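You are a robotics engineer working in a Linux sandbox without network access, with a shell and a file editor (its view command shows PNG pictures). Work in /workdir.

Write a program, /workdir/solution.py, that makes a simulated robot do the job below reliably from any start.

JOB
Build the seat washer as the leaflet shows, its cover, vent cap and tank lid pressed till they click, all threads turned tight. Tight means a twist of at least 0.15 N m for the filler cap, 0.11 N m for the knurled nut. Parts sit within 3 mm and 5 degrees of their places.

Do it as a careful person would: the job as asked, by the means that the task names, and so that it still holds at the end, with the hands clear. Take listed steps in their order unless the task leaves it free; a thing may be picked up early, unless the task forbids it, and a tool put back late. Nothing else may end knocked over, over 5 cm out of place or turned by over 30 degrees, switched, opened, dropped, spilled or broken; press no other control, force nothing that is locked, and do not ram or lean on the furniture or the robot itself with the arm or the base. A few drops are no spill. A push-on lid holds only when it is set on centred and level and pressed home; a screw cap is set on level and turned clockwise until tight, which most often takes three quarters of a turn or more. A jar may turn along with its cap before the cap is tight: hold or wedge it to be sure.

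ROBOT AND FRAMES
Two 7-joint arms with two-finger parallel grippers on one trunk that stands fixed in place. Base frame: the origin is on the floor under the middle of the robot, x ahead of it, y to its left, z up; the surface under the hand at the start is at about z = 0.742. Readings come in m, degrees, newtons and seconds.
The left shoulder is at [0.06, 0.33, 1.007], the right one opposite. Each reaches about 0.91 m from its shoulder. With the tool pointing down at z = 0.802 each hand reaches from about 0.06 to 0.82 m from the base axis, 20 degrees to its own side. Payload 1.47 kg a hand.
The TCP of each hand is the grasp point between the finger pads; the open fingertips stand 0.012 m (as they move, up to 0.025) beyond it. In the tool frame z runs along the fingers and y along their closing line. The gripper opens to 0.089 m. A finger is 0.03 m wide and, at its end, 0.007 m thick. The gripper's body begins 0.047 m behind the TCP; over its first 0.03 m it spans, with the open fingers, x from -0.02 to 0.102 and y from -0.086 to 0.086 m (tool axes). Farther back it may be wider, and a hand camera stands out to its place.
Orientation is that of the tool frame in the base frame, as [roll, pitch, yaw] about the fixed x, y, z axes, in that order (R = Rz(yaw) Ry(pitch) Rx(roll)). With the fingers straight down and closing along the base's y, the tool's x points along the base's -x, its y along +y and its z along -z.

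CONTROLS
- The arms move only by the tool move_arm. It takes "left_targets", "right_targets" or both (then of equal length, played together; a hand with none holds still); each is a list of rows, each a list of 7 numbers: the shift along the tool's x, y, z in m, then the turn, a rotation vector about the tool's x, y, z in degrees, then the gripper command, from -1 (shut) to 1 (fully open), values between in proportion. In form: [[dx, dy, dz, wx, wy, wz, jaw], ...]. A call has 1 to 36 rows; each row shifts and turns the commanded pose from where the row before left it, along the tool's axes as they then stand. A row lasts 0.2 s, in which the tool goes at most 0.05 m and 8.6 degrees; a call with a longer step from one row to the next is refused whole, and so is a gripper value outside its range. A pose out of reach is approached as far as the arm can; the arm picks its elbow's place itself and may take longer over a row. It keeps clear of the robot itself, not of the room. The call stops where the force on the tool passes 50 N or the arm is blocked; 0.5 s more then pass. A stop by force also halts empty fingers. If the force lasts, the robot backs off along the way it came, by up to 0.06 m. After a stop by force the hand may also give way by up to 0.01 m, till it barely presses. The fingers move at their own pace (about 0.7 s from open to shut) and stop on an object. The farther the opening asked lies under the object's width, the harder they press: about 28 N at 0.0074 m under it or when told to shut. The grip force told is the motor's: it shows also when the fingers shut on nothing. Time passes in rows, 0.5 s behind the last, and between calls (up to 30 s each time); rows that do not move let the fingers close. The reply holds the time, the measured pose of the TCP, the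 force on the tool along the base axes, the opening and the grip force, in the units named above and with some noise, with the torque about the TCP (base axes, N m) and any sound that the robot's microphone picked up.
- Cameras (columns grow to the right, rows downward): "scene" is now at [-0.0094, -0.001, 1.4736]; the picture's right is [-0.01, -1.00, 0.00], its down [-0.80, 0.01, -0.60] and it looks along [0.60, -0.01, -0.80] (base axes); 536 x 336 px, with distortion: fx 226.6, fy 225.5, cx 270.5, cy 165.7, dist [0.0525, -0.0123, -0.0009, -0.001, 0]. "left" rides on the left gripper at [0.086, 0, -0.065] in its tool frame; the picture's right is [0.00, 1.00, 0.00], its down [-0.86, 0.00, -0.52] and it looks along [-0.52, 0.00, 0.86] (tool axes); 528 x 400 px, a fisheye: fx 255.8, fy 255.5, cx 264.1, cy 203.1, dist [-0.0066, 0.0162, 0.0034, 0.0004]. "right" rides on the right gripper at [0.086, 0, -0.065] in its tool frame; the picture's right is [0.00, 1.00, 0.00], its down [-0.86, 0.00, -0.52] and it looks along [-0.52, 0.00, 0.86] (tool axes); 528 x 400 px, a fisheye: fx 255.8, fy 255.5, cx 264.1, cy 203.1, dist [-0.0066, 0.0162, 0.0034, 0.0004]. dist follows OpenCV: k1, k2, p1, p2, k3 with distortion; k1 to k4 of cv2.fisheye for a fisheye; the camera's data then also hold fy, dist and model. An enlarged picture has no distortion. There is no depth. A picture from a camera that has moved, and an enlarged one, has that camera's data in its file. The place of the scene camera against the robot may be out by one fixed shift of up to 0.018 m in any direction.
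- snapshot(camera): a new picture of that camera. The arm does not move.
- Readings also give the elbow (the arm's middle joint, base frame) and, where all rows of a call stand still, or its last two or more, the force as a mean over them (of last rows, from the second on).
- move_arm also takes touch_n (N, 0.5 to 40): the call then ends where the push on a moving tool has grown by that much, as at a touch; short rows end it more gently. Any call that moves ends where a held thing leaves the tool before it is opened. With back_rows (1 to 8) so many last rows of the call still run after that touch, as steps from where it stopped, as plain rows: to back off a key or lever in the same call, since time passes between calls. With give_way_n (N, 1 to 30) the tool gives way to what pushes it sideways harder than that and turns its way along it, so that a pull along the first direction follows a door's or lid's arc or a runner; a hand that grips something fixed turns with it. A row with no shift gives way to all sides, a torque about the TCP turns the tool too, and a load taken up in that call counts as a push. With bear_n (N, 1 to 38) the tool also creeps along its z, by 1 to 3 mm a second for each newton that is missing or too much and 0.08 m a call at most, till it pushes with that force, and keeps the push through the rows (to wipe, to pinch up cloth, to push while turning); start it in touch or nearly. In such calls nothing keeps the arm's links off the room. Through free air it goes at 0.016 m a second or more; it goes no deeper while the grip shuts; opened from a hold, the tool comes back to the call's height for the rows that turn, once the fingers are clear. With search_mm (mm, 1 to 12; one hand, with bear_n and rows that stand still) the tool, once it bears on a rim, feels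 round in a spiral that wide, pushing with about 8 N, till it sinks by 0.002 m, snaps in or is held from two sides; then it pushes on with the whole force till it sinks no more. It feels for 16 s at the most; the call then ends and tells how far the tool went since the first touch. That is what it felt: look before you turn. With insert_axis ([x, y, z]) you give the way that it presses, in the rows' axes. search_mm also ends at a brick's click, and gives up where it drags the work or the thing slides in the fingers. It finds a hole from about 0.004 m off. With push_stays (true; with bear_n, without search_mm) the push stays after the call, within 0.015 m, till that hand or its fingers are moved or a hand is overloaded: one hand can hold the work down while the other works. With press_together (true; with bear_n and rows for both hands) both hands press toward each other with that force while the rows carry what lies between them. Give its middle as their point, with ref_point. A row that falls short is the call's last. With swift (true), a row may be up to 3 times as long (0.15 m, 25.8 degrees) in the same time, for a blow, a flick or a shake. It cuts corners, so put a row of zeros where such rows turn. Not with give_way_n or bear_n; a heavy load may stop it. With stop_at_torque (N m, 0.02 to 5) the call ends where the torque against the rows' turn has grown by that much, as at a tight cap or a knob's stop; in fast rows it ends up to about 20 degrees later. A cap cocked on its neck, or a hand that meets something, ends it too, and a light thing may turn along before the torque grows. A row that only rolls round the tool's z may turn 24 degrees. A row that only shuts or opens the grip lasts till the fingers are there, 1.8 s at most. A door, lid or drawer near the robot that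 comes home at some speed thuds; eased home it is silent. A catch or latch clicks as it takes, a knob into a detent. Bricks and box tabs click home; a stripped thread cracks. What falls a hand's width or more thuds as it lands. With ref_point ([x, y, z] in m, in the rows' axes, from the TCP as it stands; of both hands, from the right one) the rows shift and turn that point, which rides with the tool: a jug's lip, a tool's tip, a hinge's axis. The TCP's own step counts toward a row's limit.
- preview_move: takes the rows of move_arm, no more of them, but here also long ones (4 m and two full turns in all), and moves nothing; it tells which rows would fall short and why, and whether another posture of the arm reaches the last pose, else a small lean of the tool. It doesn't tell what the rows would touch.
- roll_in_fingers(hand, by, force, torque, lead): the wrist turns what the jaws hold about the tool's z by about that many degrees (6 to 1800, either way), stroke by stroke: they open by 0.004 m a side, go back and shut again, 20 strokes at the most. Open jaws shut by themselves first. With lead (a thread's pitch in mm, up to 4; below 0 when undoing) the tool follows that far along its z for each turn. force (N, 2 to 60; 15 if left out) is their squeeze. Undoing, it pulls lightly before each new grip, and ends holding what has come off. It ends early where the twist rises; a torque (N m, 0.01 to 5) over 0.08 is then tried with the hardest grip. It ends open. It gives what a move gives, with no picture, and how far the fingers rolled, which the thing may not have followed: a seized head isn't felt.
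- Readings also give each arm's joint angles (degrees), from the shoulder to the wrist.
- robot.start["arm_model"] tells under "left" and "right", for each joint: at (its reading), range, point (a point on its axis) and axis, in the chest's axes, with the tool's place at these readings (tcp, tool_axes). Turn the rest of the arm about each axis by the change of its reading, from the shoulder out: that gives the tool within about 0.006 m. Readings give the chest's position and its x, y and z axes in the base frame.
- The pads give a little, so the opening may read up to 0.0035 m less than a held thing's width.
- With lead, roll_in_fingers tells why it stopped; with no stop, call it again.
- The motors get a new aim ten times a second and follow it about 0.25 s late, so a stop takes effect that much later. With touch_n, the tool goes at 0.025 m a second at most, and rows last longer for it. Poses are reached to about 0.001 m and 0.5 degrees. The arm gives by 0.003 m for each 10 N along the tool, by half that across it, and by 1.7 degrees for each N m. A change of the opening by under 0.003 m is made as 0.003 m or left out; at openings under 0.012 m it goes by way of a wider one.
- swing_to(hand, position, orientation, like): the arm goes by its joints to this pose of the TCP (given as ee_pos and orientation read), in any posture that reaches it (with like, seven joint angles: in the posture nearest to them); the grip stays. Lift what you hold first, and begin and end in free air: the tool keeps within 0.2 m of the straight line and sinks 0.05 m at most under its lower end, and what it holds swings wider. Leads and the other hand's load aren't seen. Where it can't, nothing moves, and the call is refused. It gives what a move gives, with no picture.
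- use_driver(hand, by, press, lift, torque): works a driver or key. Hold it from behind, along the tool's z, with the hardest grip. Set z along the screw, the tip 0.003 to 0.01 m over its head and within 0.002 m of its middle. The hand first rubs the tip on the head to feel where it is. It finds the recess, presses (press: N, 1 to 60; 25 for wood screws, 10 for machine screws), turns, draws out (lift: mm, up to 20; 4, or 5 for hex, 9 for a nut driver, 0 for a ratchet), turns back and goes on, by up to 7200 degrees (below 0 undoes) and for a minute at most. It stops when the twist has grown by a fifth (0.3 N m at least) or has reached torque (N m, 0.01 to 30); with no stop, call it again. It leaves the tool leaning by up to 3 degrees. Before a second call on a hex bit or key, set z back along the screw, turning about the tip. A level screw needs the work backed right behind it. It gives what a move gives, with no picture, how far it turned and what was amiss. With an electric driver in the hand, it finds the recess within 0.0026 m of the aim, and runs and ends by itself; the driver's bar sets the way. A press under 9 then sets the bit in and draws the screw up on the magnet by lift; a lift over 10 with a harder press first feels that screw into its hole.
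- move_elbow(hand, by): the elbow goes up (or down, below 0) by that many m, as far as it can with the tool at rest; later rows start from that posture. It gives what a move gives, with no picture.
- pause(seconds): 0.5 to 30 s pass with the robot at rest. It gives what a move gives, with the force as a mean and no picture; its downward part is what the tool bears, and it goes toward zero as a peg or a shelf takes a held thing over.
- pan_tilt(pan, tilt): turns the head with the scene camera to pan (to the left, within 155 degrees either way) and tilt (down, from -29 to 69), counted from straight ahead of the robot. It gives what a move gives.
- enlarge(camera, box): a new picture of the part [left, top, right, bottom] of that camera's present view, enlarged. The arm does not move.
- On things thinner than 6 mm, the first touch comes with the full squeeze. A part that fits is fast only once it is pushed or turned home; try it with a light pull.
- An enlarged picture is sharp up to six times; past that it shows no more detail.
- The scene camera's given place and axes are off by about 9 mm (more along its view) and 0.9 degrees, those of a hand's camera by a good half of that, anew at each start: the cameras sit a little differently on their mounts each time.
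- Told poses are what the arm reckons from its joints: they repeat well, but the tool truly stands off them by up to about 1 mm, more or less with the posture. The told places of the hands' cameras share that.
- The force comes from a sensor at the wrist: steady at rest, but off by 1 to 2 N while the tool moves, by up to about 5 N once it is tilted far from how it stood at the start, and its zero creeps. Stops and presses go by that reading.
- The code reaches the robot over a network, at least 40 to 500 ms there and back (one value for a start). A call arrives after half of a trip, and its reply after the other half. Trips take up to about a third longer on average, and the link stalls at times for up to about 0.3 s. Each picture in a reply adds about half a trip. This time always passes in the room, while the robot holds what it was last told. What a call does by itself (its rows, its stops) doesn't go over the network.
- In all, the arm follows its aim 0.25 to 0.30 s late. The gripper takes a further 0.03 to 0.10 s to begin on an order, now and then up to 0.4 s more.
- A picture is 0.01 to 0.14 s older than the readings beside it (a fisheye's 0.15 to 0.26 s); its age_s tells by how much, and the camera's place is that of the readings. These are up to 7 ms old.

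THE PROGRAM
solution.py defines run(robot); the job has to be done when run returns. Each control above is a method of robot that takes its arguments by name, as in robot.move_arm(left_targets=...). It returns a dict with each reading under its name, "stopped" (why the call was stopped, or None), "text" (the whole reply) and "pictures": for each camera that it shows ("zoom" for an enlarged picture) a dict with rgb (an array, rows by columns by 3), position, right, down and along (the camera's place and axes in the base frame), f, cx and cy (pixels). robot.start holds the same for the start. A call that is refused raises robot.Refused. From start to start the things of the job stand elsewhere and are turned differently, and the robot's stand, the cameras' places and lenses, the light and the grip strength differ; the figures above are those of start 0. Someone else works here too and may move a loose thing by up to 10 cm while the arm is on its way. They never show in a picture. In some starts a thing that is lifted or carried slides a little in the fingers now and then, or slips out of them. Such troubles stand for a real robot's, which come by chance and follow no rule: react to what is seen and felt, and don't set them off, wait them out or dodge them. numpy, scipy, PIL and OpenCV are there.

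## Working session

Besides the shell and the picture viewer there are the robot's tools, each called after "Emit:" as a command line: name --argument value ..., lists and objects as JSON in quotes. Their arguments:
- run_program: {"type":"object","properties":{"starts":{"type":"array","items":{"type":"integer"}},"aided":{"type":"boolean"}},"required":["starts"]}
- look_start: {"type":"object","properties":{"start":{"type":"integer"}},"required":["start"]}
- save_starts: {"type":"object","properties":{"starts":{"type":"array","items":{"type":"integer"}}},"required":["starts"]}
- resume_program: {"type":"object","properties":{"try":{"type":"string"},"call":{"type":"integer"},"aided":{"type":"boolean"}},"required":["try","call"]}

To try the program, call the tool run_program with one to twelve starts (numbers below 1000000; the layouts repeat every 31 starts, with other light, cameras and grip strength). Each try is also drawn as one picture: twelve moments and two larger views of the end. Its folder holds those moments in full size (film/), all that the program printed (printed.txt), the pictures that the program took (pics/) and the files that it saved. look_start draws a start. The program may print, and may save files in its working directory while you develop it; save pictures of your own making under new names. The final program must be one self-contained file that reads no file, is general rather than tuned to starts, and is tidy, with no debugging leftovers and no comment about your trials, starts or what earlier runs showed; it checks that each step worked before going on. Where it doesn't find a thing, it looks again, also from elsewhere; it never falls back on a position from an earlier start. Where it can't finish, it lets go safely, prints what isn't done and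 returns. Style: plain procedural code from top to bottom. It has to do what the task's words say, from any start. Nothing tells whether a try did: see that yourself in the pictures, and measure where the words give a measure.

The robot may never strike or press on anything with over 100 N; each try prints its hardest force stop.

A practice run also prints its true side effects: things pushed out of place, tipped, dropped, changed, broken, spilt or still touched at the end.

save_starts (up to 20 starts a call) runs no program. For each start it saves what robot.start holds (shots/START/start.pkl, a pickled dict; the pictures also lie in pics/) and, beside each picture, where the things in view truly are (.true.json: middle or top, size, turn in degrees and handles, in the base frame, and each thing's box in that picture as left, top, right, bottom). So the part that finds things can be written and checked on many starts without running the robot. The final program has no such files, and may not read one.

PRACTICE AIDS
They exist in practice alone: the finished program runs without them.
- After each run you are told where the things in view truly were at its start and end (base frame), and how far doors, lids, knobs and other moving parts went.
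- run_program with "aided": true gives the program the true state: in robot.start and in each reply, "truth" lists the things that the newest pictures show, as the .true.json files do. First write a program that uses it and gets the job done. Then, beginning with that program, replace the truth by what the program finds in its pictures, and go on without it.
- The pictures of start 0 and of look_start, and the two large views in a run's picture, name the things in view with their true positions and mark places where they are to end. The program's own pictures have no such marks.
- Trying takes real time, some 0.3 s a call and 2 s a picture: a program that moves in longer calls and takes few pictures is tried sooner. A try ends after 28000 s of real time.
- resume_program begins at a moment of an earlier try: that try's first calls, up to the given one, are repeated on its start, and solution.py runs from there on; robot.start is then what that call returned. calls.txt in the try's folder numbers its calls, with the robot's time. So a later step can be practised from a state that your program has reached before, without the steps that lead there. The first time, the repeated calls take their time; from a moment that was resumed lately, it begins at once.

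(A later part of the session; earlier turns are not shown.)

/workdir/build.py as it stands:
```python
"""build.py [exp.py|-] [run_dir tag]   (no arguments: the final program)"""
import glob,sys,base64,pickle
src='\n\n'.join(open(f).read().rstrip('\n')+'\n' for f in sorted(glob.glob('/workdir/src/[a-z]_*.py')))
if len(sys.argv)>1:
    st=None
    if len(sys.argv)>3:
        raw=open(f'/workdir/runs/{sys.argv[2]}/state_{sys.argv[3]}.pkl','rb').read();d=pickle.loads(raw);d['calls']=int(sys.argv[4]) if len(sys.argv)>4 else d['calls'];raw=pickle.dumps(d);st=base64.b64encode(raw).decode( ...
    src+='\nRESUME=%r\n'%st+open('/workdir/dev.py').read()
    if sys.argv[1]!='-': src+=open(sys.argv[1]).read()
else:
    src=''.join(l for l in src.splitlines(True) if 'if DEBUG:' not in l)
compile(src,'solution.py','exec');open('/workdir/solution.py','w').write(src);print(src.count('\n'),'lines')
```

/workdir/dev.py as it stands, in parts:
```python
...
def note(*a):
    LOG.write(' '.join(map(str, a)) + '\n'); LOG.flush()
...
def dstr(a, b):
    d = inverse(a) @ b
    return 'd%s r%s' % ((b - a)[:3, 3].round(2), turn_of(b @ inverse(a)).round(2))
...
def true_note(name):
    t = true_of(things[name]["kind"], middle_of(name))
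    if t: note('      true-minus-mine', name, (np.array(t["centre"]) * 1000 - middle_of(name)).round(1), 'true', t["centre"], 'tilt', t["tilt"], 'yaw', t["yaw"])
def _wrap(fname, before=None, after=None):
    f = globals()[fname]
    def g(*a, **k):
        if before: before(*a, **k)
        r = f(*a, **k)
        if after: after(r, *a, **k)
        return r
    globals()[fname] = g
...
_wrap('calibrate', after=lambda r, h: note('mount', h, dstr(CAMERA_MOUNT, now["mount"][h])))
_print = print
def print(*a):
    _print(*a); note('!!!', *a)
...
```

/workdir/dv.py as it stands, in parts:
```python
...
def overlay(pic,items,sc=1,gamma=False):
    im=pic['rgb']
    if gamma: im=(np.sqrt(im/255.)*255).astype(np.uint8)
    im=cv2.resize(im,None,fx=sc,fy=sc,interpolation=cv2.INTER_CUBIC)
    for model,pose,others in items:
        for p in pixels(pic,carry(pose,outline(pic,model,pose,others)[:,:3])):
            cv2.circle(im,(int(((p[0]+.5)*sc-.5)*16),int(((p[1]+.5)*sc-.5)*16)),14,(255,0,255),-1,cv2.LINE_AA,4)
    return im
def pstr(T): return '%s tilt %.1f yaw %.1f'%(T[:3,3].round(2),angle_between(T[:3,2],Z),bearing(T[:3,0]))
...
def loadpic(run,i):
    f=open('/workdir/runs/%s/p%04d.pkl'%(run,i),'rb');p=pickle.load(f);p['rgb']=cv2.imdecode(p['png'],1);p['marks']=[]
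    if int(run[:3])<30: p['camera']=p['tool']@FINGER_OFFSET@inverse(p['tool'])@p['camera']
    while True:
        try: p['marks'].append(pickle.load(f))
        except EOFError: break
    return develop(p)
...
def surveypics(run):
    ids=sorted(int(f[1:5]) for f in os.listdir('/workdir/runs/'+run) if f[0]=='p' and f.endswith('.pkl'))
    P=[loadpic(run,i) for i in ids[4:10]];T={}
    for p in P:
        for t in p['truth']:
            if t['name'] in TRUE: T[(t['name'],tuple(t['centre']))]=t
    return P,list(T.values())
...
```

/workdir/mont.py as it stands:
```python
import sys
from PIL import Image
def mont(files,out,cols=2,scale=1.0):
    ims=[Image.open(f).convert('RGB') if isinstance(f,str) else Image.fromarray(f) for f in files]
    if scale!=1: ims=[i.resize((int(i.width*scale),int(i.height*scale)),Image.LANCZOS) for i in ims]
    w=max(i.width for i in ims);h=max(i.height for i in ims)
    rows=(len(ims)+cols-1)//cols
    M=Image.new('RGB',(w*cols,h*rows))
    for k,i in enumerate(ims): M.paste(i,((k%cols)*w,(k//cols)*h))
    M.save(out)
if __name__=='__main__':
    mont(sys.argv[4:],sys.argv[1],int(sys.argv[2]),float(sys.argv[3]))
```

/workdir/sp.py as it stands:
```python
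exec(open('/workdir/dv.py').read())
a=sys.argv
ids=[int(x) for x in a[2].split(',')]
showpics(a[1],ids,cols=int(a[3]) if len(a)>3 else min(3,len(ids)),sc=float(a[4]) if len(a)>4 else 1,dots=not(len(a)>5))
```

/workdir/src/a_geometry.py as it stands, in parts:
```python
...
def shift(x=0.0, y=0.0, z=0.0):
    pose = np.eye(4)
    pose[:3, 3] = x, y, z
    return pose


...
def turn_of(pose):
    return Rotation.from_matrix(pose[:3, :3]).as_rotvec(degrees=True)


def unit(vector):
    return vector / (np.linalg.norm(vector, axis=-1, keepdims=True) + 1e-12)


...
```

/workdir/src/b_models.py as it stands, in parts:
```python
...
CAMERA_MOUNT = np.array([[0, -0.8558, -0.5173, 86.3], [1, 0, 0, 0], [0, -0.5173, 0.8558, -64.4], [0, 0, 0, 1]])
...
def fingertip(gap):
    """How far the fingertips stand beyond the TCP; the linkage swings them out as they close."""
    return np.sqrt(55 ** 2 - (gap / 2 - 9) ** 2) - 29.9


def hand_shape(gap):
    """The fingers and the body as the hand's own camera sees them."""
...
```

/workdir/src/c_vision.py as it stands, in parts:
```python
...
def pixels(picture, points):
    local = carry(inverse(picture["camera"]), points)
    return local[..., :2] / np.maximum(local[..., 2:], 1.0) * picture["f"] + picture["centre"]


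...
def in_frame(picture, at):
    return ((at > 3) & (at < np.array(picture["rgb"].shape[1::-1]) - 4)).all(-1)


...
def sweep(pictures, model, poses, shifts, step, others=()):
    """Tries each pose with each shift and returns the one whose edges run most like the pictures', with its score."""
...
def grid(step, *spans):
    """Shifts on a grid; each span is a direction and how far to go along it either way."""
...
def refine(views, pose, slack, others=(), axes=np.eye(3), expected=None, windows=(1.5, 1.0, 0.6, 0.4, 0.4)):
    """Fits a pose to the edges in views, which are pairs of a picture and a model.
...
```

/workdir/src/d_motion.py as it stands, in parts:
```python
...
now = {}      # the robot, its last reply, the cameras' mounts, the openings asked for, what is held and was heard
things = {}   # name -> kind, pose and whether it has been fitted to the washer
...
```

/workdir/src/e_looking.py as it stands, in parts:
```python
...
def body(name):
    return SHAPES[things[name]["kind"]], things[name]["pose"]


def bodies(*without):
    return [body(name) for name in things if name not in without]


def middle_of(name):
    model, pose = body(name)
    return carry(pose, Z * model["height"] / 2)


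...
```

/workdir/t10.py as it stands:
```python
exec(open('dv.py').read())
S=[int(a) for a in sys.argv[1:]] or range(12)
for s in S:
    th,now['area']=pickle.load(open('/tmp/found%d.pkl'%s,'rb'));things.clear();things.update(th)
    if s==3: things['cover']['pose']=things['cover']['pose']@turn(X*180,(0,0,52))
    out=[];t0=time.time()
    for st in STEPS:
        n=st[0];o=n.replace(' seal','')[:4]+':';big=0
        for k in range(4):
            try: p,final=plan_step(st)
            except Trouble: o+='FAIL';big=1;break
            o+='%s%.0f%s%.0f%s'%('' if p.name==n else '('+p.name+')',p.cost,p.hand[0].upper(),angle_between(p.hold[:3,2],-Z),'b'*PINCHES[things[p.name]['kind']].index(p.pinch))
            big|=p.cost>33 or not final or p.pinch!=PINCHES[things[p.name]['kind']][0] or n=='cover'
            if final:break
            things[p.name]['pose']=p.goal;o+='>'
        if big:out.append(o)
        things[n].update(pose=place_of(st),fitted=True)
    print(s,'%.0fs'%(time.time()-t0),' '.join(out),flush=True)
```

```bash
cd /workdir && export OMP_NUM_THREADS=1 OPENBLAS_NUM_THREADS=1; (python3 t10.py 0 1 2 3 4 5 > o1.txt 2>&1 &  python3 t10.py 6 7 8 9 10 11 > o2.txt 2>&1; wait); cat o1.txt o2.txt; cat > t21.py <<'EOF'
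exec(open('dv.py').read())
P,T=surveypics('026_start6');th,now['area']=pickle.load(open('/tmp/found6.pkl','rb'));things.update(th)
print([t for t in T if 'cover' in t['name']],pstr(things['cover']['pose']))
ims=[overlay(p,[(*body('cover'),bodies('cover'))],1)[::-1,::-1] for p in P if in_frame(p,pixels(p,middle_of('cover')))]
mont(ims[:2],'v.png',2,1)
EOF
python3 t21.py
```

```text
0 8s cove:7R0 wast:15R0b
1 12s firs:29R0>29L8 seco:26L0>26R0 cove:19R60 clea:22L12b wast:25R12b nozz:19R0b>19L8
2 8s firs:36R8 cove:18R105>18R60
3 17s firs:(clean)28L0>29L20>29R8 seco:27L8>27R0 cove:20R75
4 9s firs:27L16>27L0 cove:17R45 clea:13L0b
5 14s firs:36L8 seco:40R12 nut:12L4>12R0 cove:29R75 wast:29R16b lid:26R12b
6 11s cove:19L60 nozz:32R20b>18R8
7 6s seco:33R8 cove:26L75 cap:36L24
8 7s cove:20R60 clea:13L0b wast:18R0b
9 10s firs:30L4>27L0 impe:46L28 cove:22R75 clea:13L0b
10 8s cove:7R0 clea:16L0b wast:19R0b
11 9s firs:25L12>25L0 cove:18L60 clea:14L0b
[{'name': 'motor cover', 'centre': [0.484, 0.007, 0.771], 'size': [0.058, 0.058, 0.104], 'yaw': 179.0, 'tilt': 90, 'foot_top_z': [0.731, 0.811]}] [483.97  58.47 770.9 ] tilt 90.0 yaw -91.0
```

View /workdir/v.png

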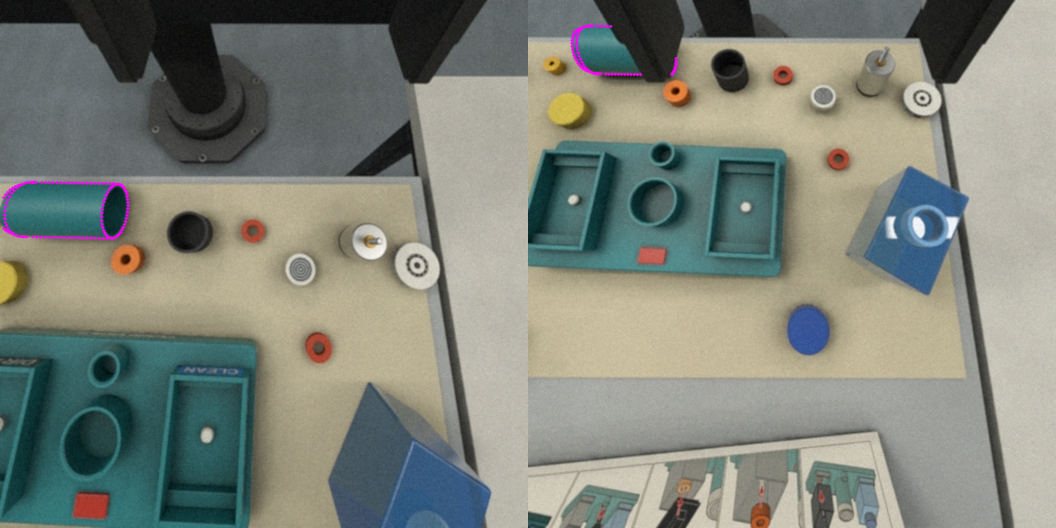

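```bash
cd /workdir && python3 - <<'EOF'
s=open('dev.py').read()
s=s.replace("_print = print\n","""_wrap('search_fallen', after=lambda r, P, kind, middle, *a: note('   fallen', kind, middle.round(), '%.2f' % r[0], '' if r[1] is None else pstr(r[1])))
_wrap('seek', before=lambda name: note('SEEK', name), after=lambda r, name: (note('   sought', name, pstr(things[name]["pose"])), true_note(name)))
_wrap('ease_in', after=lambda r, step, seat: note('   eased', step.name, None if r is None else dstr(seat, r)))
_print = print
""")
open('dev.py','w').write(s)
EOF
python3 build.py -
```

```text
1825 lines
```

Emit:
run_program --starts '[31,32,34,36,37,39,40,10,11,12,13,14]' --aided true

```text
start 31: the program ran to its end; ended at 1335 s after 671 calls; force stops 0; side effects: none; picture: runs/035_start31/film.png
truly, at the start (base frame, m): washer base middle [0.586, -0.073, 0.766], turned -87.0 degrees; tank seal middle [0.382, -0.011, 0.746], turned -57.0 degrees; tank seal middle [0.521, 0.136, 0.746], turned -7.0 degrees; clean tank middle [0.648, 0.149, 0.799], turned 78.0 degrees; strainer middle [0.7, 0.02, 0.753], turned -45.0 degrees; waste tank middle [0.664, -0.361, 0.79], turned 71.0 degrees; float middle [0.462, -0.286, 0.751], turned -85.0 degrees; motor boot middle [0.453, 0.106, 0.76], turned 82.0 degrees; motor middle [0.463, -0.093, 0.782], turned 117.0 degrees; impeller middle [0.462, 0.031, 0.748], turned 106.0 degrees; foam filter middle [0.396, -0.238, 0.751], turned -7.0 degrees; brush nozzle middle [0.39, -0.122, 0.786], turned 82.0 degrees; filler cap middle [0.594, 0.249, 0.754], turned -25.0 degrees; tank lid middle [0.54, -0.373, 0.756], turned -117.0 degrees; knurled nut middle [0.415, 0.21, 0.748], turned 31.0 degrees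; motor cover middle [0.458, -0.165, 0.794], turned -95.0 degrees
truly, at the end (base frame, m): washer base middle [0.586, -0.073, 0.766], turned -87.0 degrees; tank seal middle [0.591, -0.167, 0.77], turned 178.0 degrees; tank seal middle [0.58, 0.021, 0.77], turned -95.0 degrees; clean tank middle [0.58, 0.021, 0.832], turned 94.0 degrees; strainer middle [0.58, 0.021, 0.885], turned -28.0 degrees; waste tank middle [0.591, -0.168, 0.823], turned 93.0 degrees; motor boot middle [0.586, -0.074, 0.784], turned -1.0 degrees; motor middle [0.586, -0.074, 0.811], turned 114.0 degrees; impeller middle [0.586, -0.074, 0.834], turned 164.0 degrees; foam filter middle [0.586, -0.073, 0.871], turned 69.0 degrees; brush nozzle middle [0.534, -0.076, 0.81], turned -87.0 degrees; filler cap middle [0.58, 0.021, 0.889], turned -4.0 degrees; tank lid middle [0.591, -0.168, 0.878], turned -87.0 degrees; knurled nut middle [0.586, -0.074, 0.846], turned 75.0 degrees; motor cover middle [0.586, -0.073, 0.818], turned -61.0 degrees; vent cap middle [0.586, -0.073, 0.874], turned -75.0 degrees
first seal: it has slid too far in the fingers
first seal: it has slid too far in the fingers
first seal: it has slid too far in the fingers
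first seal: it has slid too far in the fingers
first seal: it has slid too far in the fingers
second seal: it doesn't sit right
second seal: it has slid too far in the fingers
The seat washer is built.

start 32: the program ran to its end; ended at 1360 s after 622 calls; force stops 1, the hardest at 50 N; side effects: none; picture: runs/035_start32/film.png
truly, at the start (base frame, m): washer base middle [0.703, -0.045, 0.766], turned -93.0 degrees; tank seal middle [0.696, -0.26, 0.746], turned -46.0 degrees; tank seal middle [0.672, 0.212, 0.746], turned -150.0 degrees; clean tank middle [0.774, 0.243, 0.799], turned -34.0 degrees; strainer middle [0.492, 0.095, 0.753], turned -175.0 degrees; waste tank middle [0.794, -0.286, 0.79], turned -12.0 degrees; float middle [0.543, -0.001, 0.751], turned 13.0 degrees; motor boot middle [0.6, 0.252, 0.76], turned -29.0 degrees; motor middle [0.522, 0.21, 0.782], turned -3.0 degrees; impeller middle [0.555, 0.132, 0.748], turned 80.0 degrees; foam filter middle [0.461, -0.373, 0.751], turned 125.0 degrees; brush nozzle middle [0.642, -0.233, 0.786], turned -100.0 degrees; filler cap middle [0.742, 0.143, 0.754], turned -9.0 degrees; tank lid middle [0.655, -0.342, 0.756], turned -114.0 degrees; knurled nut middle [0.586, 0.05, 0.748], turned -87.0 degrees; motor cover middle [0.506, -0.13, 0.771], turned -51.0 degrees
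truly, at the end (base frame, m): washer base middle [0.703, -0.044, 0.766], turned -93.0 degrees; tank seal middle [0.699, -0.138, 0.77], turned -115.0 degrees; tank seal middle [0.708, 0.05, 0.77], turned -178.0 degrees; clean tank middle [0.708, 0.049, 0.832], turned -92.0 degrees; strainer middle [0.708, 0.049, 0.885], turned -162.0 degrees; waste tank middle [0.699, -0.138, 0.823], turned 87.0 degrees; float middle [0.699, -0.138, 0.85], turned 57.0 degrees; motor boot middle [0.704, -0.044, 0.784], turned -162.0 degrees; motor middle [0.703, -0.044, 0.811], turned 139.0 degrees; impeller middle [0.703, -0.045, 0.834], turned -150.0 degrees; foam filter middle [0.704, -0.044, 0.871], turned -149.0 degrees; brush nozzle middle [0.651, -0.042, 0.81], turned -91.0 degrees; filler cap middle [0.708, 0.049, 0.889], turned 7.0 degrees; tank lid middle [0.699, -0.138, 0.878], turned -93.0 degrees; knurled nut middle [0.703, -0.044, 0.846], turned 64.0 degrees; motor cover middle [0.703, -0.044, 0.818], turned -152.0 degrees
nut: it doesn't sit right
nut: the arm was stopped on its way
nozzle: it doesn't sit right
The seat washer is built.

start 34: the program ran to its end; ended at 1313 s after 503 calls; force stops 0; side effects: none; picture: runs/035_start34/film.png
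truly, at the start (base frame, m): washer base middle [0.722, -0.151, 0.766], turned -95.0 degrees; tank seal middle [0.642, 0.134, 0.746], turned -84.0 degrees; tank seal middle [0.81, 0.121, 0.746], turned 17.0 degrees; clean tank middle [0.724, 0.127, 0.799], turned -84.0 degrees; strainer middle [0.584, -0.131, 0.753], turned 23.0 degrees; waste tank middle [0.801, -0.376, 0.79], turned -72.0 degrees; float middle [0.45, -0.314, 0.751], turned -61.0 degrees; motor boot middle [0.508, 0.085, 0.76], turned 18.0 degrees; motor middle [0.487, 0.001, 0.782], turned -47.0 degrees; impeller middle [0.492, -0.19, 0.748], turned 69.0 degrees; foam filter middle [0.542, -0.274, 0.751], turned -167.0 degrees; brush nozzle middle [0.548, -0.377, 0.786], turned -134.0 degrees; filler cap middle [0.788, 0.047, 0.754], turned -26.0 degrees; tank lid middle [0.634, -0.374, 0.756], turned -165.0 degrees; knurled nut middle [0.698, 0.028, 0.748], turned 121.0 degrees; motor cover middle [0.49, -0.098, 0.771], turned 166.0 degrees
truly, at the end (base frame, m): washer base middle [0.723, -0.15, 0.766], turned -95.0 degrees; tank seal middle [0.714, -0.244, 0.77], turned -87.0 degrees; tank seal middle [0.732, -0.057, 0.77], turned 32.0 degrees; clean tank middle [0.585, 0.009, 0.799], turned -179.0 degrees; strainer middle [0.584, -0.131, 0.753], turned 23.0 degrees; waste tank middle [0.801, -0.376, 0.79], turned -72.0 degrees; float middle [0.45, -0.314, 0.751], turned -61.0 degrees; motor boot middle [0.723, -0.15, 0.784], turned -65.0 degrees; motor middle [0.488, 0.003, 0.782], turned -41.0 degrees; impeller middle [0.492, -0.19, 0.748], turned 69.0 degrees; foam filter middle [0.542, -0.274, 0.751], turned -167.0 degrees; brush nozzle middle [0.548, -0.377, 0.786], turned -134.0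 degrees; filler cap middle [0.788, 0.047, 0.754], turned -26.0 degrees; tank lid middle [0.634, -0.374, 0.756], turned -165.0 degrees; knurled nut middle [0.698, 0.028, 0.748], turned 121.0 degrees; motor cover middle [0.49, -0.098, 0.771], turned 166.0 degrees
boot: it slipped out of the fingers
motor: it doesn't go in
motor: it doesn't go in
motor: it doesn't go in
motor: it doesn't go in
motor: it doesn't go in
motor: it doesn't go in
motor: it doesn't go in
Giving up: the motor can't be fitted.
Not done: motor, impeller, nut, cover, foam, vent, clean, strainer, cap, waste, float, lid, nozzle

start 36: the program ran to its end; ended at 1096 s after 536 calls; force stops 0; side effects: none; picture: runs/035_start36/film.png
truly, at the start (base frame, m): washer base middle [0.688, -0.183, 0.766], turned -4.0 degrees; tank seal middle [0.549, 0.045, 0.746], turned 57.0 degrees; tank seal middle [0.665, 0.199, 0.746], turned 1.0 degrees; clean tank middle [0.618, 0.049, 0.799], turned -4.0 degrees; strainer middle [0.695, 0.012, 0.753], turned -21.0 degrees; waste tank middle [0.809, -0.367, 0.79], turned -177.0 degrees; float middle [0.48, -0.353, 0.751], turned -175.0 degrees; motor boot middle [0.518, 0.121, 0.76], turned 157.0 degrees; motor middle [0.495, 0.007, 0.782], turned -174.0 degrees; impeller middle [0.488, -0.061, 0.748], turned -147.0 degrees; foam filter middle [0.486, -0.143, 0.751], turned -69.0 degrees; brush nozzle middle [0.75, -0.041, 0.786], turned 83.0 degrees; filler cap middle [0.759, 0.098, 0.754], turned -156.0 degrees; tank lid middle [0.664, -0.385, 0.756], turned 11.0 degrees; knurled nut middle [0.754, 0.16, 0.748], turned -29.0 degrees; motor cover middle [0.536, -0.412, 0.771], turned -7.0 degrees
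truly, at the end (base frame, m): washer base middle [0.688, -0.183, 0.766], turned -4.0 degrees; tank seal middle [0.782, -0.188, 0.77], turned 31.0 degrees; tank seal middle [0.594, -0.177, 0.77], turned -56.0 degrees; clean tank middle [0.594, -0.177, 0.832], turned -3.0 degrees; waste tank middle [0.782, -0.188, 0.823], turned 176.0 degrees; float middle [0.782, -0.187, 0.85], turned -178.0 degrees; motor boot middle [0.688, -0.182, 0.784], turned 131.0 degrees; motor middle [0.688, -0.182, 0.811], turned -159.0 degrees; impeller middle [0.687, -0.182, 0.834], turned -141.0 degrees; foam filter middle [0.688, -0.182, 0.871], turned -72.0 degrees; brush nozzle middle [0.685, -0.234, 0.81], turned 177.0 degrees; filler cap middle [0.594, -0.177, 0.889], turned -172.0 degrees; tank lid middle [0.782, -0.188, 0.88], turned -4.0 degrees; knurled nut middle [0.688, -0.182, 0.846], turned 5.0 degrees; motor cover middle [0.688, -0.183, 0.818], turned -154.0 degrees; vent cap middle [0.688, -0.183, 0.874], turned 154.0 degrees
The seat washer is built.

start 37: the program ran to its end; ended at 34 s after 21 calls; force stops 0; side effects: none; picture: runs/035_start37/film.png
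truly, at the start (base frame, m): washer base middle [0.678, 0.073, 0.766], turned -92.0 degrees; tank seal middle [0.505, 0.205, 0.746], turned -68.0 degrees; tank seal middle [0.621, 0.274, 0.746], turned -178.0 degrees; clean tank middle [0.706, 0.325, 0.799], turned 60.0 degrees; strainer middle [0.545, 0.256, 0.753], turned -97.0 degrees; waste tank middle [0.821, -0.209, 0.79], turned 93.0 degrees; float middle [0.535, 0.07, 0.751], turned -8.0 degrees; motor boot middle [0.507, 0.138, 0.76], turned 111.0 degrees; motor middle [0.517, 0.32, 0.782], turned 86.0 degrees; impeller middle [0.541, 0.383, 0.748], turned -103.0 degrees; foam filter middle [0.56, -0.063, 0.751], turned 176.0 degrees; brush nozzle middle [0.811, -0.088, 0.786], turned -179.0 degrees; filler cap middle [0.802, 0.234, 0.754], turned -9.0 degrees; tank lid middle [0.667, -0.18, 0.756], turned 167.0 degrees; knurled nut middle [0.493, -0.1, 0.748], turned 122.0 degrees; motor cover middle [0.484, 0.006, 0.771], turned 179.0 degrees
truly, at the end (base frame, m): washer base middle [0.678, 0.073, 0.766], turned -92.0 degrees; tank seal middle [0.505, 0.205, 0.746], turned -68.0 degrees; tank seal middle [0.621, 0.274, 0.746], turned -178.0 degrees; clean tank middle [0.706, 0.325, 0.799], turned 60.0 degrees; strainer middle [0.545, 0.256, 0.753], turned -97.0 degrees; waste tank middle [0.821, -0.209, 0.79], turned 93.0 degrees; float middle [0.535, 0.07, 0.751], turned -8.0 degrees; motor boot middle [0.507, 0.138, 0.76], turned 111.0 degrees; motor middle [0.517, 0.32, 0.782], turned 86.0 degrees; impeller middle [0.541, 0.383, 0.748], turned -103.0 degrees; foam filter middle [0.56, -0.063, 0.751], turned 176.0 degrees; brush nozzle middle [0.811, -0.088, 0.786], turned -179.0 degrees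; filler cap middle [0.802, 0.234, 0.754], turned -9.0 degrees; tank lid middle [0.667, -0.18, 0.756], turned 167.0 degrees; knurled nut middle [0.493, -0.1, 0.748], turned 122.0 degrees; motor cover middle [0.484, 0.006, 0.771], turned 179.0 degrees
Giving up: the right camera doesn't show the fingers.
Not done: first seal, second seal, boot, motor, impeller, nut, cover, foam, vent, clean, strainer, cap, waste, float, lid, nozzle

start 39: the program ran to its end; ended at 1082 s after 551 calls; force stops 0; side effects: none; picture: runs/035_start39/film.png
truly, at the start (base frame, m): washer base middle [0.612, -0.137, 0.766], turned -88.0 degrees; tank seal middle [0.434, -0.034, 0.746], turned 165.0 degrees; tank seal middle [0.424, 0.17, 0.746], turned -108.0 degrees; clean tank middle [0.669, 0.136, 0.799], turned 91.0 degrees; strainer middle [0.444, 0.054, 0.753], turned -62.0 degrees; waste tank middle [0.711, -0.4, 0.79], turned 79.0 degrees; float middle [0.725, -0.157, 0.751], turned 115.0 degrees; motor boot middle [0.493, -0.213, 0.76], turned -100.0 degrees; motor middle [0.49, 0.133, 0.782], turned 23.0 degrees; impeller middle [0.496, -0.132, 0.748], turned -95.0 degrees; foam filter middle [0.413, -0.245, 0.751], turned 15.0 degrees; brush nozzle middle [0.645, -0.335, 0.791], turned 0.0 degrees; filler cap middle [0.663, 0.043, 0.754], turned -96.0 degrees; tank lid middle [0.554, -0.416, 0.756], turned 100.0 degrees; knurled nut middle [0.464, -0.322, 0.748], turned -179.0 degrees; motor cover middle [0.365, 0.022, 0.771], turned 88.0 degrees
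truly, at the end (base frame, m): washer base middle [0.612, -0.136, 0.766], turned -88.0 degrees; tank seal middle [0.617, -0.23, 0.77], turned -133.0 degrees; tank seal middle [0.609, -0.043, 0.77], turned -152.0 degrees; clean tank middle [0.609, -0.043, 0.832], turned 93.0 degrees; strainer middle [0.608, -0.042, 0.885], turned -74.0 degrees; waste tank middle [0.617, -0.23, 0.823], turned 92.0 degrees; float middle [0.617, -0.23, 0.85], turned 148.0 degrees; motor boot middle [0.612, -0.136, 0.784], turned -103.0 degrees; motor middle [0.612, -0.136, 0.811], turned 60.0 degrees; impeller middle [0.612, -0.136, 0.834], turned -72.0 degrees; foam filter middle [0.612, -0.136, 0.871], turned 17.0 degrees; brush nozzle middle [0.56, -0.139, 0.81], turned 93.0 degrees; filler cap middle [0.609, -0.043, 0.889], turned -103.0 degrees; tank lid middle [0.617, -0.23, 0.878], turned 92.0 degrees; knurled nut middle [0.612, -0.136, 0.846], turned -136.0 degrees; motor cover middle [0.612, -0.136, 0.818], turned -162.0 degrees
impeller: it doesn't sit right
lid: it doesn't sit right
The seat washer is built.

start 40: the program ran to its end; ended at 874 s after 362 calls; force stops 0; side effects: none; picture: runs/035_start40/film.png
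truly, at the start (base frame, m): washer base middle [0.683, 0.057, 0.766], turned -89.0 degrees; tank seal middle [0.763, 0.334, 0.746], turned -25.0 degrees; tank seal middle [0.469, 0.214, 0.746], turned -154.0 degrees; clean tank middle [0.678, 0.329, 0.799], turned -83.0 degrees; strainer middle [0.796, 0.204, 0.753], turned 27.0 degrees; waste tank middle [0.74, -0.205, 0.79], turned 180.0 degrees; float middle [0.494, -0.133, 0.751], turned 13.0 degrees; motor boot middle [0.491, 0.083, 0.76], turned 174.0 degrees; motor middle [0.589, 0.343, 0.782], turned -83.0 degrees; impeller middle [0.816, 0.012, 0.748], turned 99.0 degrees; foam filter middle [0.57, -0.124, 0.751], turned -106.0 degrees; brush nozzle middle [0.807, -0.129, 0.786], turned -67.0 degrees; filler cap middle [0.659, 0.248, 0.754], turned 44.0 degrees; tank lid middle [0.645, -0.261, 0.756], turned 12.0 degrees; knurled nut middle [0.571, 0.177, 0.748], turned 34.0 degrees; motor cover middle [0.524, -0.009, 0.771], turned -15.0 degrees
truly, at the end (base frame, m): washer base middle [0.683, 0.057, 0.766], turned -89.0 degrees; tank seal middle [0.681, 0.151, 0.77], turned -100.0 degrees; tank seal middle [0.685, -0.037, 0.77], turned -152.0 degrees; clean tank middle [0.761, 0.294, 0.799], turned 180.0 degrees; strainer middle [0.796, 0.204, 0.753], turned 27.0 degrees; waste tank middle [0.74, -0.205, 0.79], turned 180.0 degrees; float middle [0.494, -0.133, 0.751], turned 13.0 degrees; motor boot middle [0.683, 0.057, 0.784], turned -125.0 degrees; motor middle [0.684, 0.056, 0.811], turned -111.0 degrees; impeller middle [0.684, 0.056, 0.834], turned 101.0 degrees; foam filter middle [0.57, -0.124, 0.751], turned -106.0 degrees; brush nozzle middle [0.807, -0.129, 0.786], turned -67.0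 degrees; filler cap middle [0.659, 0.248, 0.754], turned 44.0 degrees; tank lid middle [0.645, -0.261, 0.756], turned 12.0 degrees; knurled nut middle [0.622, 0.21, 0.752], turned 45.0 degrees; motor cover middle [0.524, -0.009, 0.771], turned -15.0 degrees
nut: it slipped out of the fingers
nut: it isn't where it was
nut: no hand can get at it
nut: no hand can get at it
nut: it isn't where it was
nut: no hand can get at it
nut: no hand can get at it
Giving up: the nut can't be fitted.
Not done: nut, cover, foam, vent, clean, strainer, cap, waste, float, lid, nozzle

start 10: the program ran to its end; ended at 1321 s after 571 calls; force stops 0; side effects: none; picture: runs/035_start10/film.png
truly, at the start (base frame, m): washer base middle [0.579, -0.074, 0.766], turned -89.0 degrees; tank seal middle [0.512, 0.181, 0.746], turned -40.0 degrees; tank seal middle [0.58, 0.214, 0.746], turned 66.0 degrees; clean tank middle [0.694, 0.227, 0.799], turned 59.0 degrees; strainer middle [0.519, 0.113, 0.753], turned -164.0 degrees; waste tank middle [0.703, -0.366, 0.79], turned 95.0 degrees; float middle [0.438, -0.23, 0.751], turned -24.0 degrees; motor boot middle [0.434, 0.179, 0.76], turned -20.0 degrees; motor middle [0.702, -0.021, 0.782], turned -161.0 degrees; impeller middle [0.426, 0.047, 0.748], turned -17.0 degrees; foam filter middle [0.711, -0.274, 0.751], turned 90.0 degrees; brush nozzle middle [0.435, -0.295, 0.786], turned -34.0 degrees; filler cap middle [0.634, 0.113, 0.754], turned -147.0 degrees; tank lid middle [0.546, -0.368, 0.756], turned -90.0 degrees; knurled nut middle [0.369, -0.21, 0.748], turned 8.0 degrees; motor cover middle [0.426, -0.095, 0.794], turned -94.0 degrees
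truly, at the end (base frame, m): washer base middle [0.579, -0.074, 0.766], turned -89.0 degrees; tank seal middle [0.578, 0.02, 0.77], turned -39.0 degrees; tank seal middle [0.58, -0.168, 0.77], turned 53.0 degrees; clean tank middle [0.578, 0.02, 0.832], turned 91.0 degrees; strainer middle [0.579, 0.02, 0.885], turned 167.0 degrees; waste tank middle [0.58, -0.168, 0.823], turned 91.0 degrees; float middle [0.581, -0.168, 0.85], turned 22.0 degrees; motor boot middle [0.579, -0.074, 0.784], turned -41.0 degrees; motor middle [0.579, -0.073, 0.811], turned 96.0 degrees; impeller middle [0.579, -0.073, 0.834], turned -37.0 degrees; foam filter middle [0.579, -0.074, 0.871], turned 62.0 degrees; brush nozzle middle [0.527, -0.074, 0.81], turned 91.0 degrees; filler cap middle [0.578, 0.02, 0.889], turned -129.0 degrees; tank lid middle [0.58, -0.168, 0.878], turned -90.0 degrees; knurled nut middle [0.579, -0.073, 0.846], turned 6.0 degrees; motor cover middle [0.579, -0.074, 0.818], turned -94.0 degrees
second seal: it has slid too far in the fingers
second seal: it has slid too far in the fingers
second seal: it has slid too far in the fingers
The seat washer is built.

start 11: the program ran to its end; ended at 884 s after 330 calls; force stops 0; side effects: none; picture: runs/035_start11/film.png
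truly, at the start (base frame, m): washer base middle [0.648, 0.03, 0.766], turned -89.0 degrees; tank seal middle [0.768, 0.115, 0.746], turned -62.0 degrees; tank seal middle [0.441, 0.251, 0.746], turned 180.0 degrees; clean tank middle [0.732, 0.243, 0.799], turned -97.0 degrees; strainer middle [0.67, 0.331, 0.753], turned 131.0 degrees; waste tank middle [0.739, -0.266, 0.79], turned -37.0 degrees; float middle [0.436, -0.077, 0.751], turned -70.0 degrees; motor boot middle [0.603, 0.245, 0.76], turned -111.0 degrees; motor middle [0.431, 0.303, 0.782], turned -105.0 degrees; impeller middle [0.522, 0.084, 0.748], turned 130.0 degrees; foam filter middle [0.517, -0.214, 0.751], turned -99.0 degrees; brush nozzle middle [0.439, -0.138, 0.786], turned -140.0 degrees; filler cap middle [0.52, 0.163, 0.754], turned -160.0 degrees; tank lid middle [0.561, -0.326, 0.756], turned 101.0 degrees; knurled nut middle [0.514, -0.066, 0.748], turned -167.0 degrees; motor cover middle [0.424, 0.14, 0.771], turned -108.0 degrees
truly, at the end (base frame, m): washer base middle [0.648, 0.03, 0.766], turned -89.0 degrees; tank seal middle [0.647, 0.124, 0.77], turned -21.0 degrees; tank seal middle [0.441, 0.251, 0.746], turned 180.0 degrees; clean tank middle [0.732, 0.243, 0.799], turned -97.0 degrees; strainer middle [0.67, 0.331, 0.753], turned 131.0 degrees; waste tank middle [0.739, -0.266, 0.79], turned -37.0 degrees; float middle [0.436, -0.077, 0.751], turned -70.0 degrees; motor boot middle [0.603, 0.245, 0.76], turned -111.0 degrees; motor middle [0.431, 0.303, 0.782], turned -105.0 degrees; impeller middle [0.522, 0.084, 0.748], turned 130.0 degrees; foam filter middle [0.517, -0.214, 0.751], turned -99.0 degrees; brush nozzle middle [0.439, -0.138, 0.786], turned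 -140.0 degrees; filler cap middle [0.52, 0.163, 0.754], turned -160.0 degrees; tank lid middle [0.561, -0.326, 0.756], turned 101.0 degrees; knurled nut middle [0.514, -0.066, 0.748], turned -167.0 degrees; motor cover middle [0.424, 0.14, 0.771], turned -108.0 degrees
first seal: it slipped out of the fingers
first seal: it isn't where it was
first seal: it isn't where it was
first seal: it isn't where it was
first seal: it isn't where it was
first seal: it isn't where it was
first seal: it isn't where it was
Giving up: the first seal can't be fitted.
Not done: first seal, second seal, boot, motor, impeller, nut, cover, foam, vent, clean, strainer, cap, waste, float, lid, nozzle

start 12: the program ran to its end; ended at 521 s after 212 calls; force stops 0; side effects: none; picture: runs/035_start12/film.png
truly, at the start (base frame, m): washer base middle [0.667, -0.067, 0.766], turned 107.0 degrees; tank seal middle [0.436, 0.074, 0.746], turned -25.0 degrees; tank seal middle [0.606, 0.291, 0.746], turned -109.0 degrees; clean tank middle [0.709, 0.274, 0.799], turned 129.0 degrees; strainer middle [0.576, 0.148, 0.753], turned 42.0 degrees; waste tank middle [0.71, -0.32, 0.79], turned -90.0 degrees; motor boot middle [0.544, 0.242, 0.76], turned 64.0 degrees; motor middle [0.457, 0.255, 0.782], turned 5.0 degrees; impeller middle [0.464, 0.139, 0.748], turned -98.0 degrees; foam filter middle [0.515, -0.194, 0.751], turned -91.0 degrees; brush nozzle middle [0.431, -0.213, 0.786], turned 88.0 degrees; filler cap middle [0.725, 0.171, 0.754], turned -9.0 degrees; tank lid middle [0.554, -0.323, 0.756], turned 101.0 degrees; knurled nut middle [0.754, -0.256, 0.748], turned 112.0 degrees; motor cover middle [0.508, -0.036, 0.771], turned -85.0 degrees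; vent cap middle [0.447, -0.321, 0.753], turned -161.0 degrees
truly, at the end (base frame, m): washer base middle [0.667, -0.067, 0.766], turned 107.0 degrees; tank seal middle [0.436, 0.074, 0.746], turned -25.0 degrees; tank seal middle [0.435, -0.202, 0.834], turned -87.0 degrees; clean tank middle [0.709, 0.274, 0.799], turned 129.0 degrees; strainer middle [0.576, 0.148, 0.753], turned 42.0 degrees; waste tank middle [0.71, -0.32, 0.79], turned -90.0 degrees; float middle [0.804, -0.366, 0.751], turned 42.0 degrees; motor boot middle [0.544, 0.242, 0.76], turned 64.0 degrees; motor middle [0.457, 0.255, 0.782], turned 5.0 degrees; impeller middle [0.464, 0.139, 0.748], turned -98.0 degrees; foam filter middle [0.515, -0.194, 0.751], turned -91.0 degrees; brush nozzle middle [0.431, -0.213, 0.786], turned 87.0 degrees; filler cap middle [0.725, 0.171, 0.754], turned -9.0 degrees; tank lid middle [0.554, -0.323, 0.756], turned 101.0 degrees; knurled nut middle [0.754, -0.256, 0.748], turned 112.0 degrees; motor cover middle [0.508, -0.036, 0.771], turned -85.0 degrees
first seal: the arm was stopped on its way
first seal: the arm was stopped on its way
first seal: the arm was stopped on its way
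first seal: it slipped out of the fingers
first seal: the fingers missed it
first seal: the fingers missed it
first seal: the fingers missed it
Giving up: the first seal can't be fitted.
Not done: first seal, second seal, boot, motor, impeller, nut, cover, foam, vent, clean, strainer, cap, waste, float, lid, nozzle

start 13: the program ran to its end; ended at 1193 s after 538 calls; force stops 0; side effects: none; picture: runs/035_start13/film.png
truly, at the start (base frame, m): washer base middle [0.695, -0.09, 0.766], turned -90.0 degrees; tank seal middle [0.602, 0.094, 0.746], turned -88.0 degrees; tank seal middle [0.774, 0.163, 0.746], turned -112.0 degrees; clean tank middle [0.683, 0.143, 0.799], turned 84.0 degrees; strainer middle [0.781, 0.082, 0.753], turned -144.0 degrees; waste tank middle [0.7, -0.379, 0.79], turned 2.0 degrees; float middle [0.657, -0.278, 0.751], turned -162.0 degrees; motor boot middle [0.533, 0.014, 0.76], turned -131.0 degrees; motor middle [0.49, -0.089, 0.782], turned 127.0 degrees; impeller middle [0.498, 0.088, 0.748], turned -88.0 degrees; foam filter middle [0.583, -0.316, 0.751], turned -98.0 degrees; brush nozzle middle [0.775, -0.343, 0.786], turned -114.0 degrees; filler cap middle [0.519, 0.18, 0.754], turned 22.0 degrees; tank lid middle [0.592, -0.41, 0.756], turned -55.0 degrees; knurled nut middle [0.812, -0.06, 0.748], turned 99.0 degrees; motor cover middle [0.573, -0.199, 0.771], turned 98.0 degrees
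truly, at the end (base frame, m): washer base middle [0.695, -0.09, 0.766], turned -90.0 degrees; tank seal middle [0.696, 0.004, 0.77], turned -146.0 degrees; clean tank middle [0.696, 0.004, 0.832], turned -89.0 degrees; strainer middle [0.696, 0.005, 0.885], turned -113.0 degrees; waste tank middle [0.696, -0.184, 0.823], turned -90.0 degrees; float middle [0.696, -0.184, 0.85], turned -13.0 degrees; motor boot middle [0.695, -0.09, 0.784], turned 132.0 degrees; motor middle [0.695, -0.09, 0.811], turned 150.0 degrees; impeller middle [0.695, -0.089, 0.834], turned -109.0 degrees; foam filter middle [0.695, -0.09, 0.871], turned -22.0 degrees; brush nozzle middle [0.644, -0.09, 0.81], turned -90.0 degrees; filler cap middle [0.696, 0.004, 0.889], turned -167.0 degrees; tank lid middle [0.696, -0.184, 0.878], turned -90.0 degrees; knurled nut middle [0.695, -0.09, 0.846], turned 99.0 degrees; motor cover middle [0.695, -0.09, 0.818], turned -165.0 degrees; vent cap middle [0.695, -0.09, 0.874], turned 62.0 degrees
second seal: something has been moved
The seat washer is built.

start 14: the program ran to its end; ended at 1211 s after 518 calls; force stops 0; side effects: none; picture: runs/035_start14/film.png
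truly, at the start (base frame, m): washer base middle [0.633, 0.058, 0.766], turned -90.0 degrees; tank seal middle [0.403, 0.344, 0.746], turned 32.0 degrees; tank seal middle [0.628, 0.326, 0.746], turned 140.0 degrees; clean tank middle [0.722, 0.325, 0.799], turned -63.0 degrees; strainer middle [0.501, 0.185, 0.753], turned 142.0 degrees; waste tank middle [0.784, -0.257, 0.79], turned 175.0 degrees; float middle [0.665, -0.199, 0.751], turned -99.0 degrees; motor boot middle [0.553, 0.32, 0.76], turned -171.0 degrees; motor middle [0.464, 0.258, 0.782], turned -80.0 degrees; impeller middle [0.513, 0.034, 0.748], turned 172.0 degrees; foam filter middle [0.756, -0.027, 0.751], turned -170.0 degrees; brush nozzle middle [0.695, -0.135, 0.791], turned 0.0 degrees; filler cap middle [0.574, 0.238, 0.754], turned 65.0 degrees; tank lid middle [0.56, -0.216, 0.756], turned -78.0 degrees; knurled nut middle [0.578, -0.132, 0.748], turned 125.0 degrees; motor cover middle [0.423, 0.067, 0.771], turned 101.0 degrees
truly, at the end (base frame, m): washer base middle [0.633, 0.058, 0.766], turned -90.0 degrees; tank seal middle [0.633, -0.036, 0.77], turned -1.0 degrees; tank seal middle [0.633, 0.152, 0.77], turned 170.0 degrees; clean tank middle [0.634, 0.152, 0.832], turned -90.0 degrees; strainer middle [0.633, 0.152, 0.885], turned 97.0 degrees; waste tank middle [0.633, -0.036, 0.823], turned -90.0 degrees; float middle [0.633, -0.036, 0.85], turned -114.0 degrees; motor boot middle [0.633, 0.058, 0.784], turned -156.0 degrees; motor middle [0.634, 0.057, 0.811], turned -21.0 degrees; impeller middle [0.634, 0.057, 0.834], turned -143.0 degrees; foam filter middle [0.633, 0.058, 0.871], turned 175.0 degrees; brush nozzle middle [0.581, 0.058, 0.81], turned -91.0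 degrees; filler cap middle [0.634, 0.152, 0.889], turned 128.0 degrees; tank lid middle [0.633, -0.036, 0.878], turned -91.0 degrees; knurled nut middle [0.634, 0.057, 0.846], turned -173.0 degrees; motor cover middle [0.633, 0.058, 0.818], turned 75.0 degrees
first seal: the fingers met something
first seal: something has been moved
The seat washer is built.
```

```bash
cd /workdir; cp -r src src_035; cat runs/035_start37/log.txt | cut -c1-150 | grep -v move_ | head -30; python3 sp.py 035_start37 6,8,11,13 4 0.6
```

```text
#2 picture left
#4 picture left
mount left d[ 6.96 -1.68 -9.66] r[ 0.37 -0.25 -0.03]
#6 picture right
#8 picture right
#9 14s swing R 0  [450.0, -250.0, 992.0] F [0.1, -0.1, 0.2] Tz 0.01 g 88.4 0.0 J[11, -15, 0, 128, 0, 67, 12]  
#11 picture right
#13 picture right
#14 22s swing R 0  [550.5, -249.9, 992.2] F [-0.1, 0.1, 0.0] Tz 0.01 g 88.7 0.1 J[10, 4, -1, 108, 0, 68, 9]  
#16 picture right
#18 picture right
#19 28s swing R 0  [650.5, -250.0, 991.6] F [0.2, 0.1, 0.5] Tz 0.0 g 88.7 0.1 J[8, 25, -1, 80, 0, 75, 8]  
!!! Giving up: the right camera doesn't show the fingers.
#20 32s swing L 0  [380.4, 500.2, 1042.1] F [0.4, 0.2, 0.0] Tz -0.01 g 88.7 0.1 J[-64, -36, 25, 137, 26, 68, -50]  
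#21 34s swing R 0  [379.2, -500.5, 1041.6] F [-0.4, 0.0, 0.9] Tz -0.01 g 88.7 0.0 J[-64, -37, 25, 137, 26, 68, -51]  
!!! Not done: first seal, second seal, boot, motor, impeller, nut, cover, foam, vent, clean, strainer, cap, waste, float, lid, nozzle
```

View /workdir/v.png

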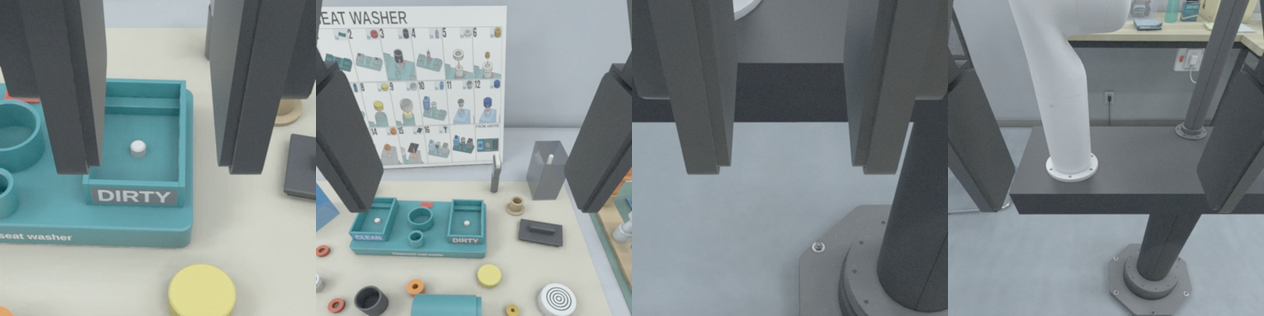

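```bash
cd /workdir && cat > t22.py <<'EOF'
exec(open('dv.py').read())
def mf(views,D,L):
    out=[]
    for depth in np.arange(-D, D+1, 2.0):
        right, down, _ = CAMERA_MOUNT[:3, :3].T
        pose = shift(*unit(Z * fingertip(20) - CAMERA_MOUNT[:3, 3]) * depth)
        _, pose = sweep([views[0][0]], views[0][1], [pose], grid(0.8, (right, L), (down, L)), 0.8, None)
        pose, share, _ = refine(views, pose, (8, 8, 8, 0.8, 0.8, 0.8), None, expected=np.eye(4),windows=(1.5, 1.5, 1.0, 0.6, 0.4, 0.3))
        out.append((share,depth,pose))
    return max(out,key=lambda o:o[0])
for a,b in ((2,4),(6,8),(11,13),(16,18)):
    views=[]
    for i in (a,b):
        p=loadpic('035_start37',i);views.append((dict(p,camera=CAMERA_MOUNT),hand_shape(p['gap'])))
    for D,L in ((12,13),(24,22)):
        t=time.time();s,d,pose=mf(views,D,L);print(a,D,round(s,2),d,pose[:3,3].round(1),turn_of(pose).round(2),'%.1fs'%(time.time()-t))
EOF
python3 t22.py; grep -h "^mount" runs/03[45]_start*/log.txt | cut -c1-60
```

```text
2 12 0.97 6.0 [-6.8  2.3  9. ] [-0.37  0.55  0.17] 0.5s
2 24 0.97 6.0 [-6.8  2.3  9. ] [-0.37  0.55  0.17] 1.4s
6 12 0.42 -12.0 [ 5.1  1.  -9.3] [1.02 0.1  0.81] 0.4s
6 24 0.95 -22.0 [  9.7  -0.4 -14.8] [-0.36 -0.12 -0.29] 1.3s
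11 12 0.46 -12.0 [  6.8   0.5 -11.2] [ 0.64 -0.3   0.57] 0.4s
11 24 0.91 -24.0 [ 10.   -0.5 -14.8] [-0.58 -0.87 -0.26] 1.5s
16 12 0.46 -12.0 [  6.7   0.4 -11.9] [0.42 2.46 0.42] 0.5s
16 24 0.92 -16.0 [  9.7  -0.4 -15.1] [-0.39  0.95 -0.34] 1.6s
mount left d[ 5.23  3.03 -6.  ] r[ 0.32 -0.17  0.18]
mount right d[-0.7   2.1  -0.48] r[ 0.19 -0.19  0.14]
mount left d[-1.97 -2.19 -9.13] r[-0.37 -0.38  0.38]
mount right d[-10.57   2.16   2.87] r[0.29 0.01 0.07]
mount left d[ 0.46  1.85 -7.48] r[0.05 0.04 0.72]
mount right d[-2.56 -0.22  5.7 ] r[-0.39 -0.26 -0.43]
mount left d[-2.74 -2.01  2.34] r[-0.36  0.34 -0.49]
mount right d[-2.   -1.58 -5.02] r[-0.06  0.74  0.52]
mount left d[0.62 3.67 0.73] r[ 0.2   0.02 -0.08]
mount right d[-2.66  0.03  4.77] r[-0.19 -0.43  0.01]
mount left d[-3.51 -0.1  -0.73] r[-0.28 -0.29 -0.01]
mount right d[ 4.6   5.01 -2.65] r[ 0.29 -0.44  0.06]
mount left d[ 5.56  0.18 -1.14] r[ 0.19 -0.41 -0.36]
mount right d[ 6.95  1.15 -0.88] r[-0.02 -0.76  0.24]
mount left d[ 1.12 -2.29 -9.38] r[-0.52 -0.   -0.06]
mount right d[-7.01 -1.23  3.33] r[ 0.08  0.07 -0.16]
mount left d[-0.81 -1.84  2.37] r[ 0.44 -0.06 -0.01]
mount right d[-4.   -0.81 -3.39] r[ 0.05  0.08 -0.15]
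mount left d[ 0.45 -3.78 -1.81] r[ 0.13 -0.86  0.23]
mount right d[-3.94 -4.84  2.61] r[ 0.   -0.02  0.19]
mount left d[-2.7   6.02  4.18] r[-0.02  0.24  0.11]
mount right d[ 4.58 -0.39 -4.61] r[0.31 0.28 0.33]
mount left d[ 1.66  2.94 -1.71] r[ 0.15 -0.08  0.07]
mount right d[-7.26  4.07  1.84] r[0.38 0.13 0.43]
mount left d[ 4.57 -0.57 -0.74] r[ 0.   -0.81 -0.35]
mount right d[-2.78  2.55  0.33] r[ 0.14 -0.19  0.01]
mount left d[  2.92  -6.95 -13.08] r[ 0.17 -0.11 -0.06]
mount right d[-6.37 -0.54  5.85] r[ 0.16 -0.05  0.33]
mount left d[ 4.08  4.13 -0.79] r[-0.67  0.37 -0.04]
mount right d[ 0.39  3.97 -1.85] r[0.15 0.16 0.46]
mount left d[ -1.03  -0.1  -10.65] r[0.08 0.29 0.9 ]
mount right d[1.93 5.99 2.86] r[-0.06  0.01 -0.3 ]
mount left d[ 5.79 -0.24 -6.2 ] r[ 0.01 -0.76  0.09]
mount right d[-3.37  4.97 -4.02] r[0.19 0.27 0.35]
mount left d[ 6.96 -1.68 -9.66] r[ 0.37 -0.25 -0.03]
mount left d[ 9.53 -0.91 -3.39] r[-0.14  0.85 -0.04]
mount right d[ 0.55  1.29 -8.1 ] r[-0.19  0.28  0.01]
mount left d[ 0.75 -6.1   8.01] r[-0.38 -0.07  0.18]
mount right d[-1.53 -3.09 -4.39] r[0.35 0.53 0.15]
```

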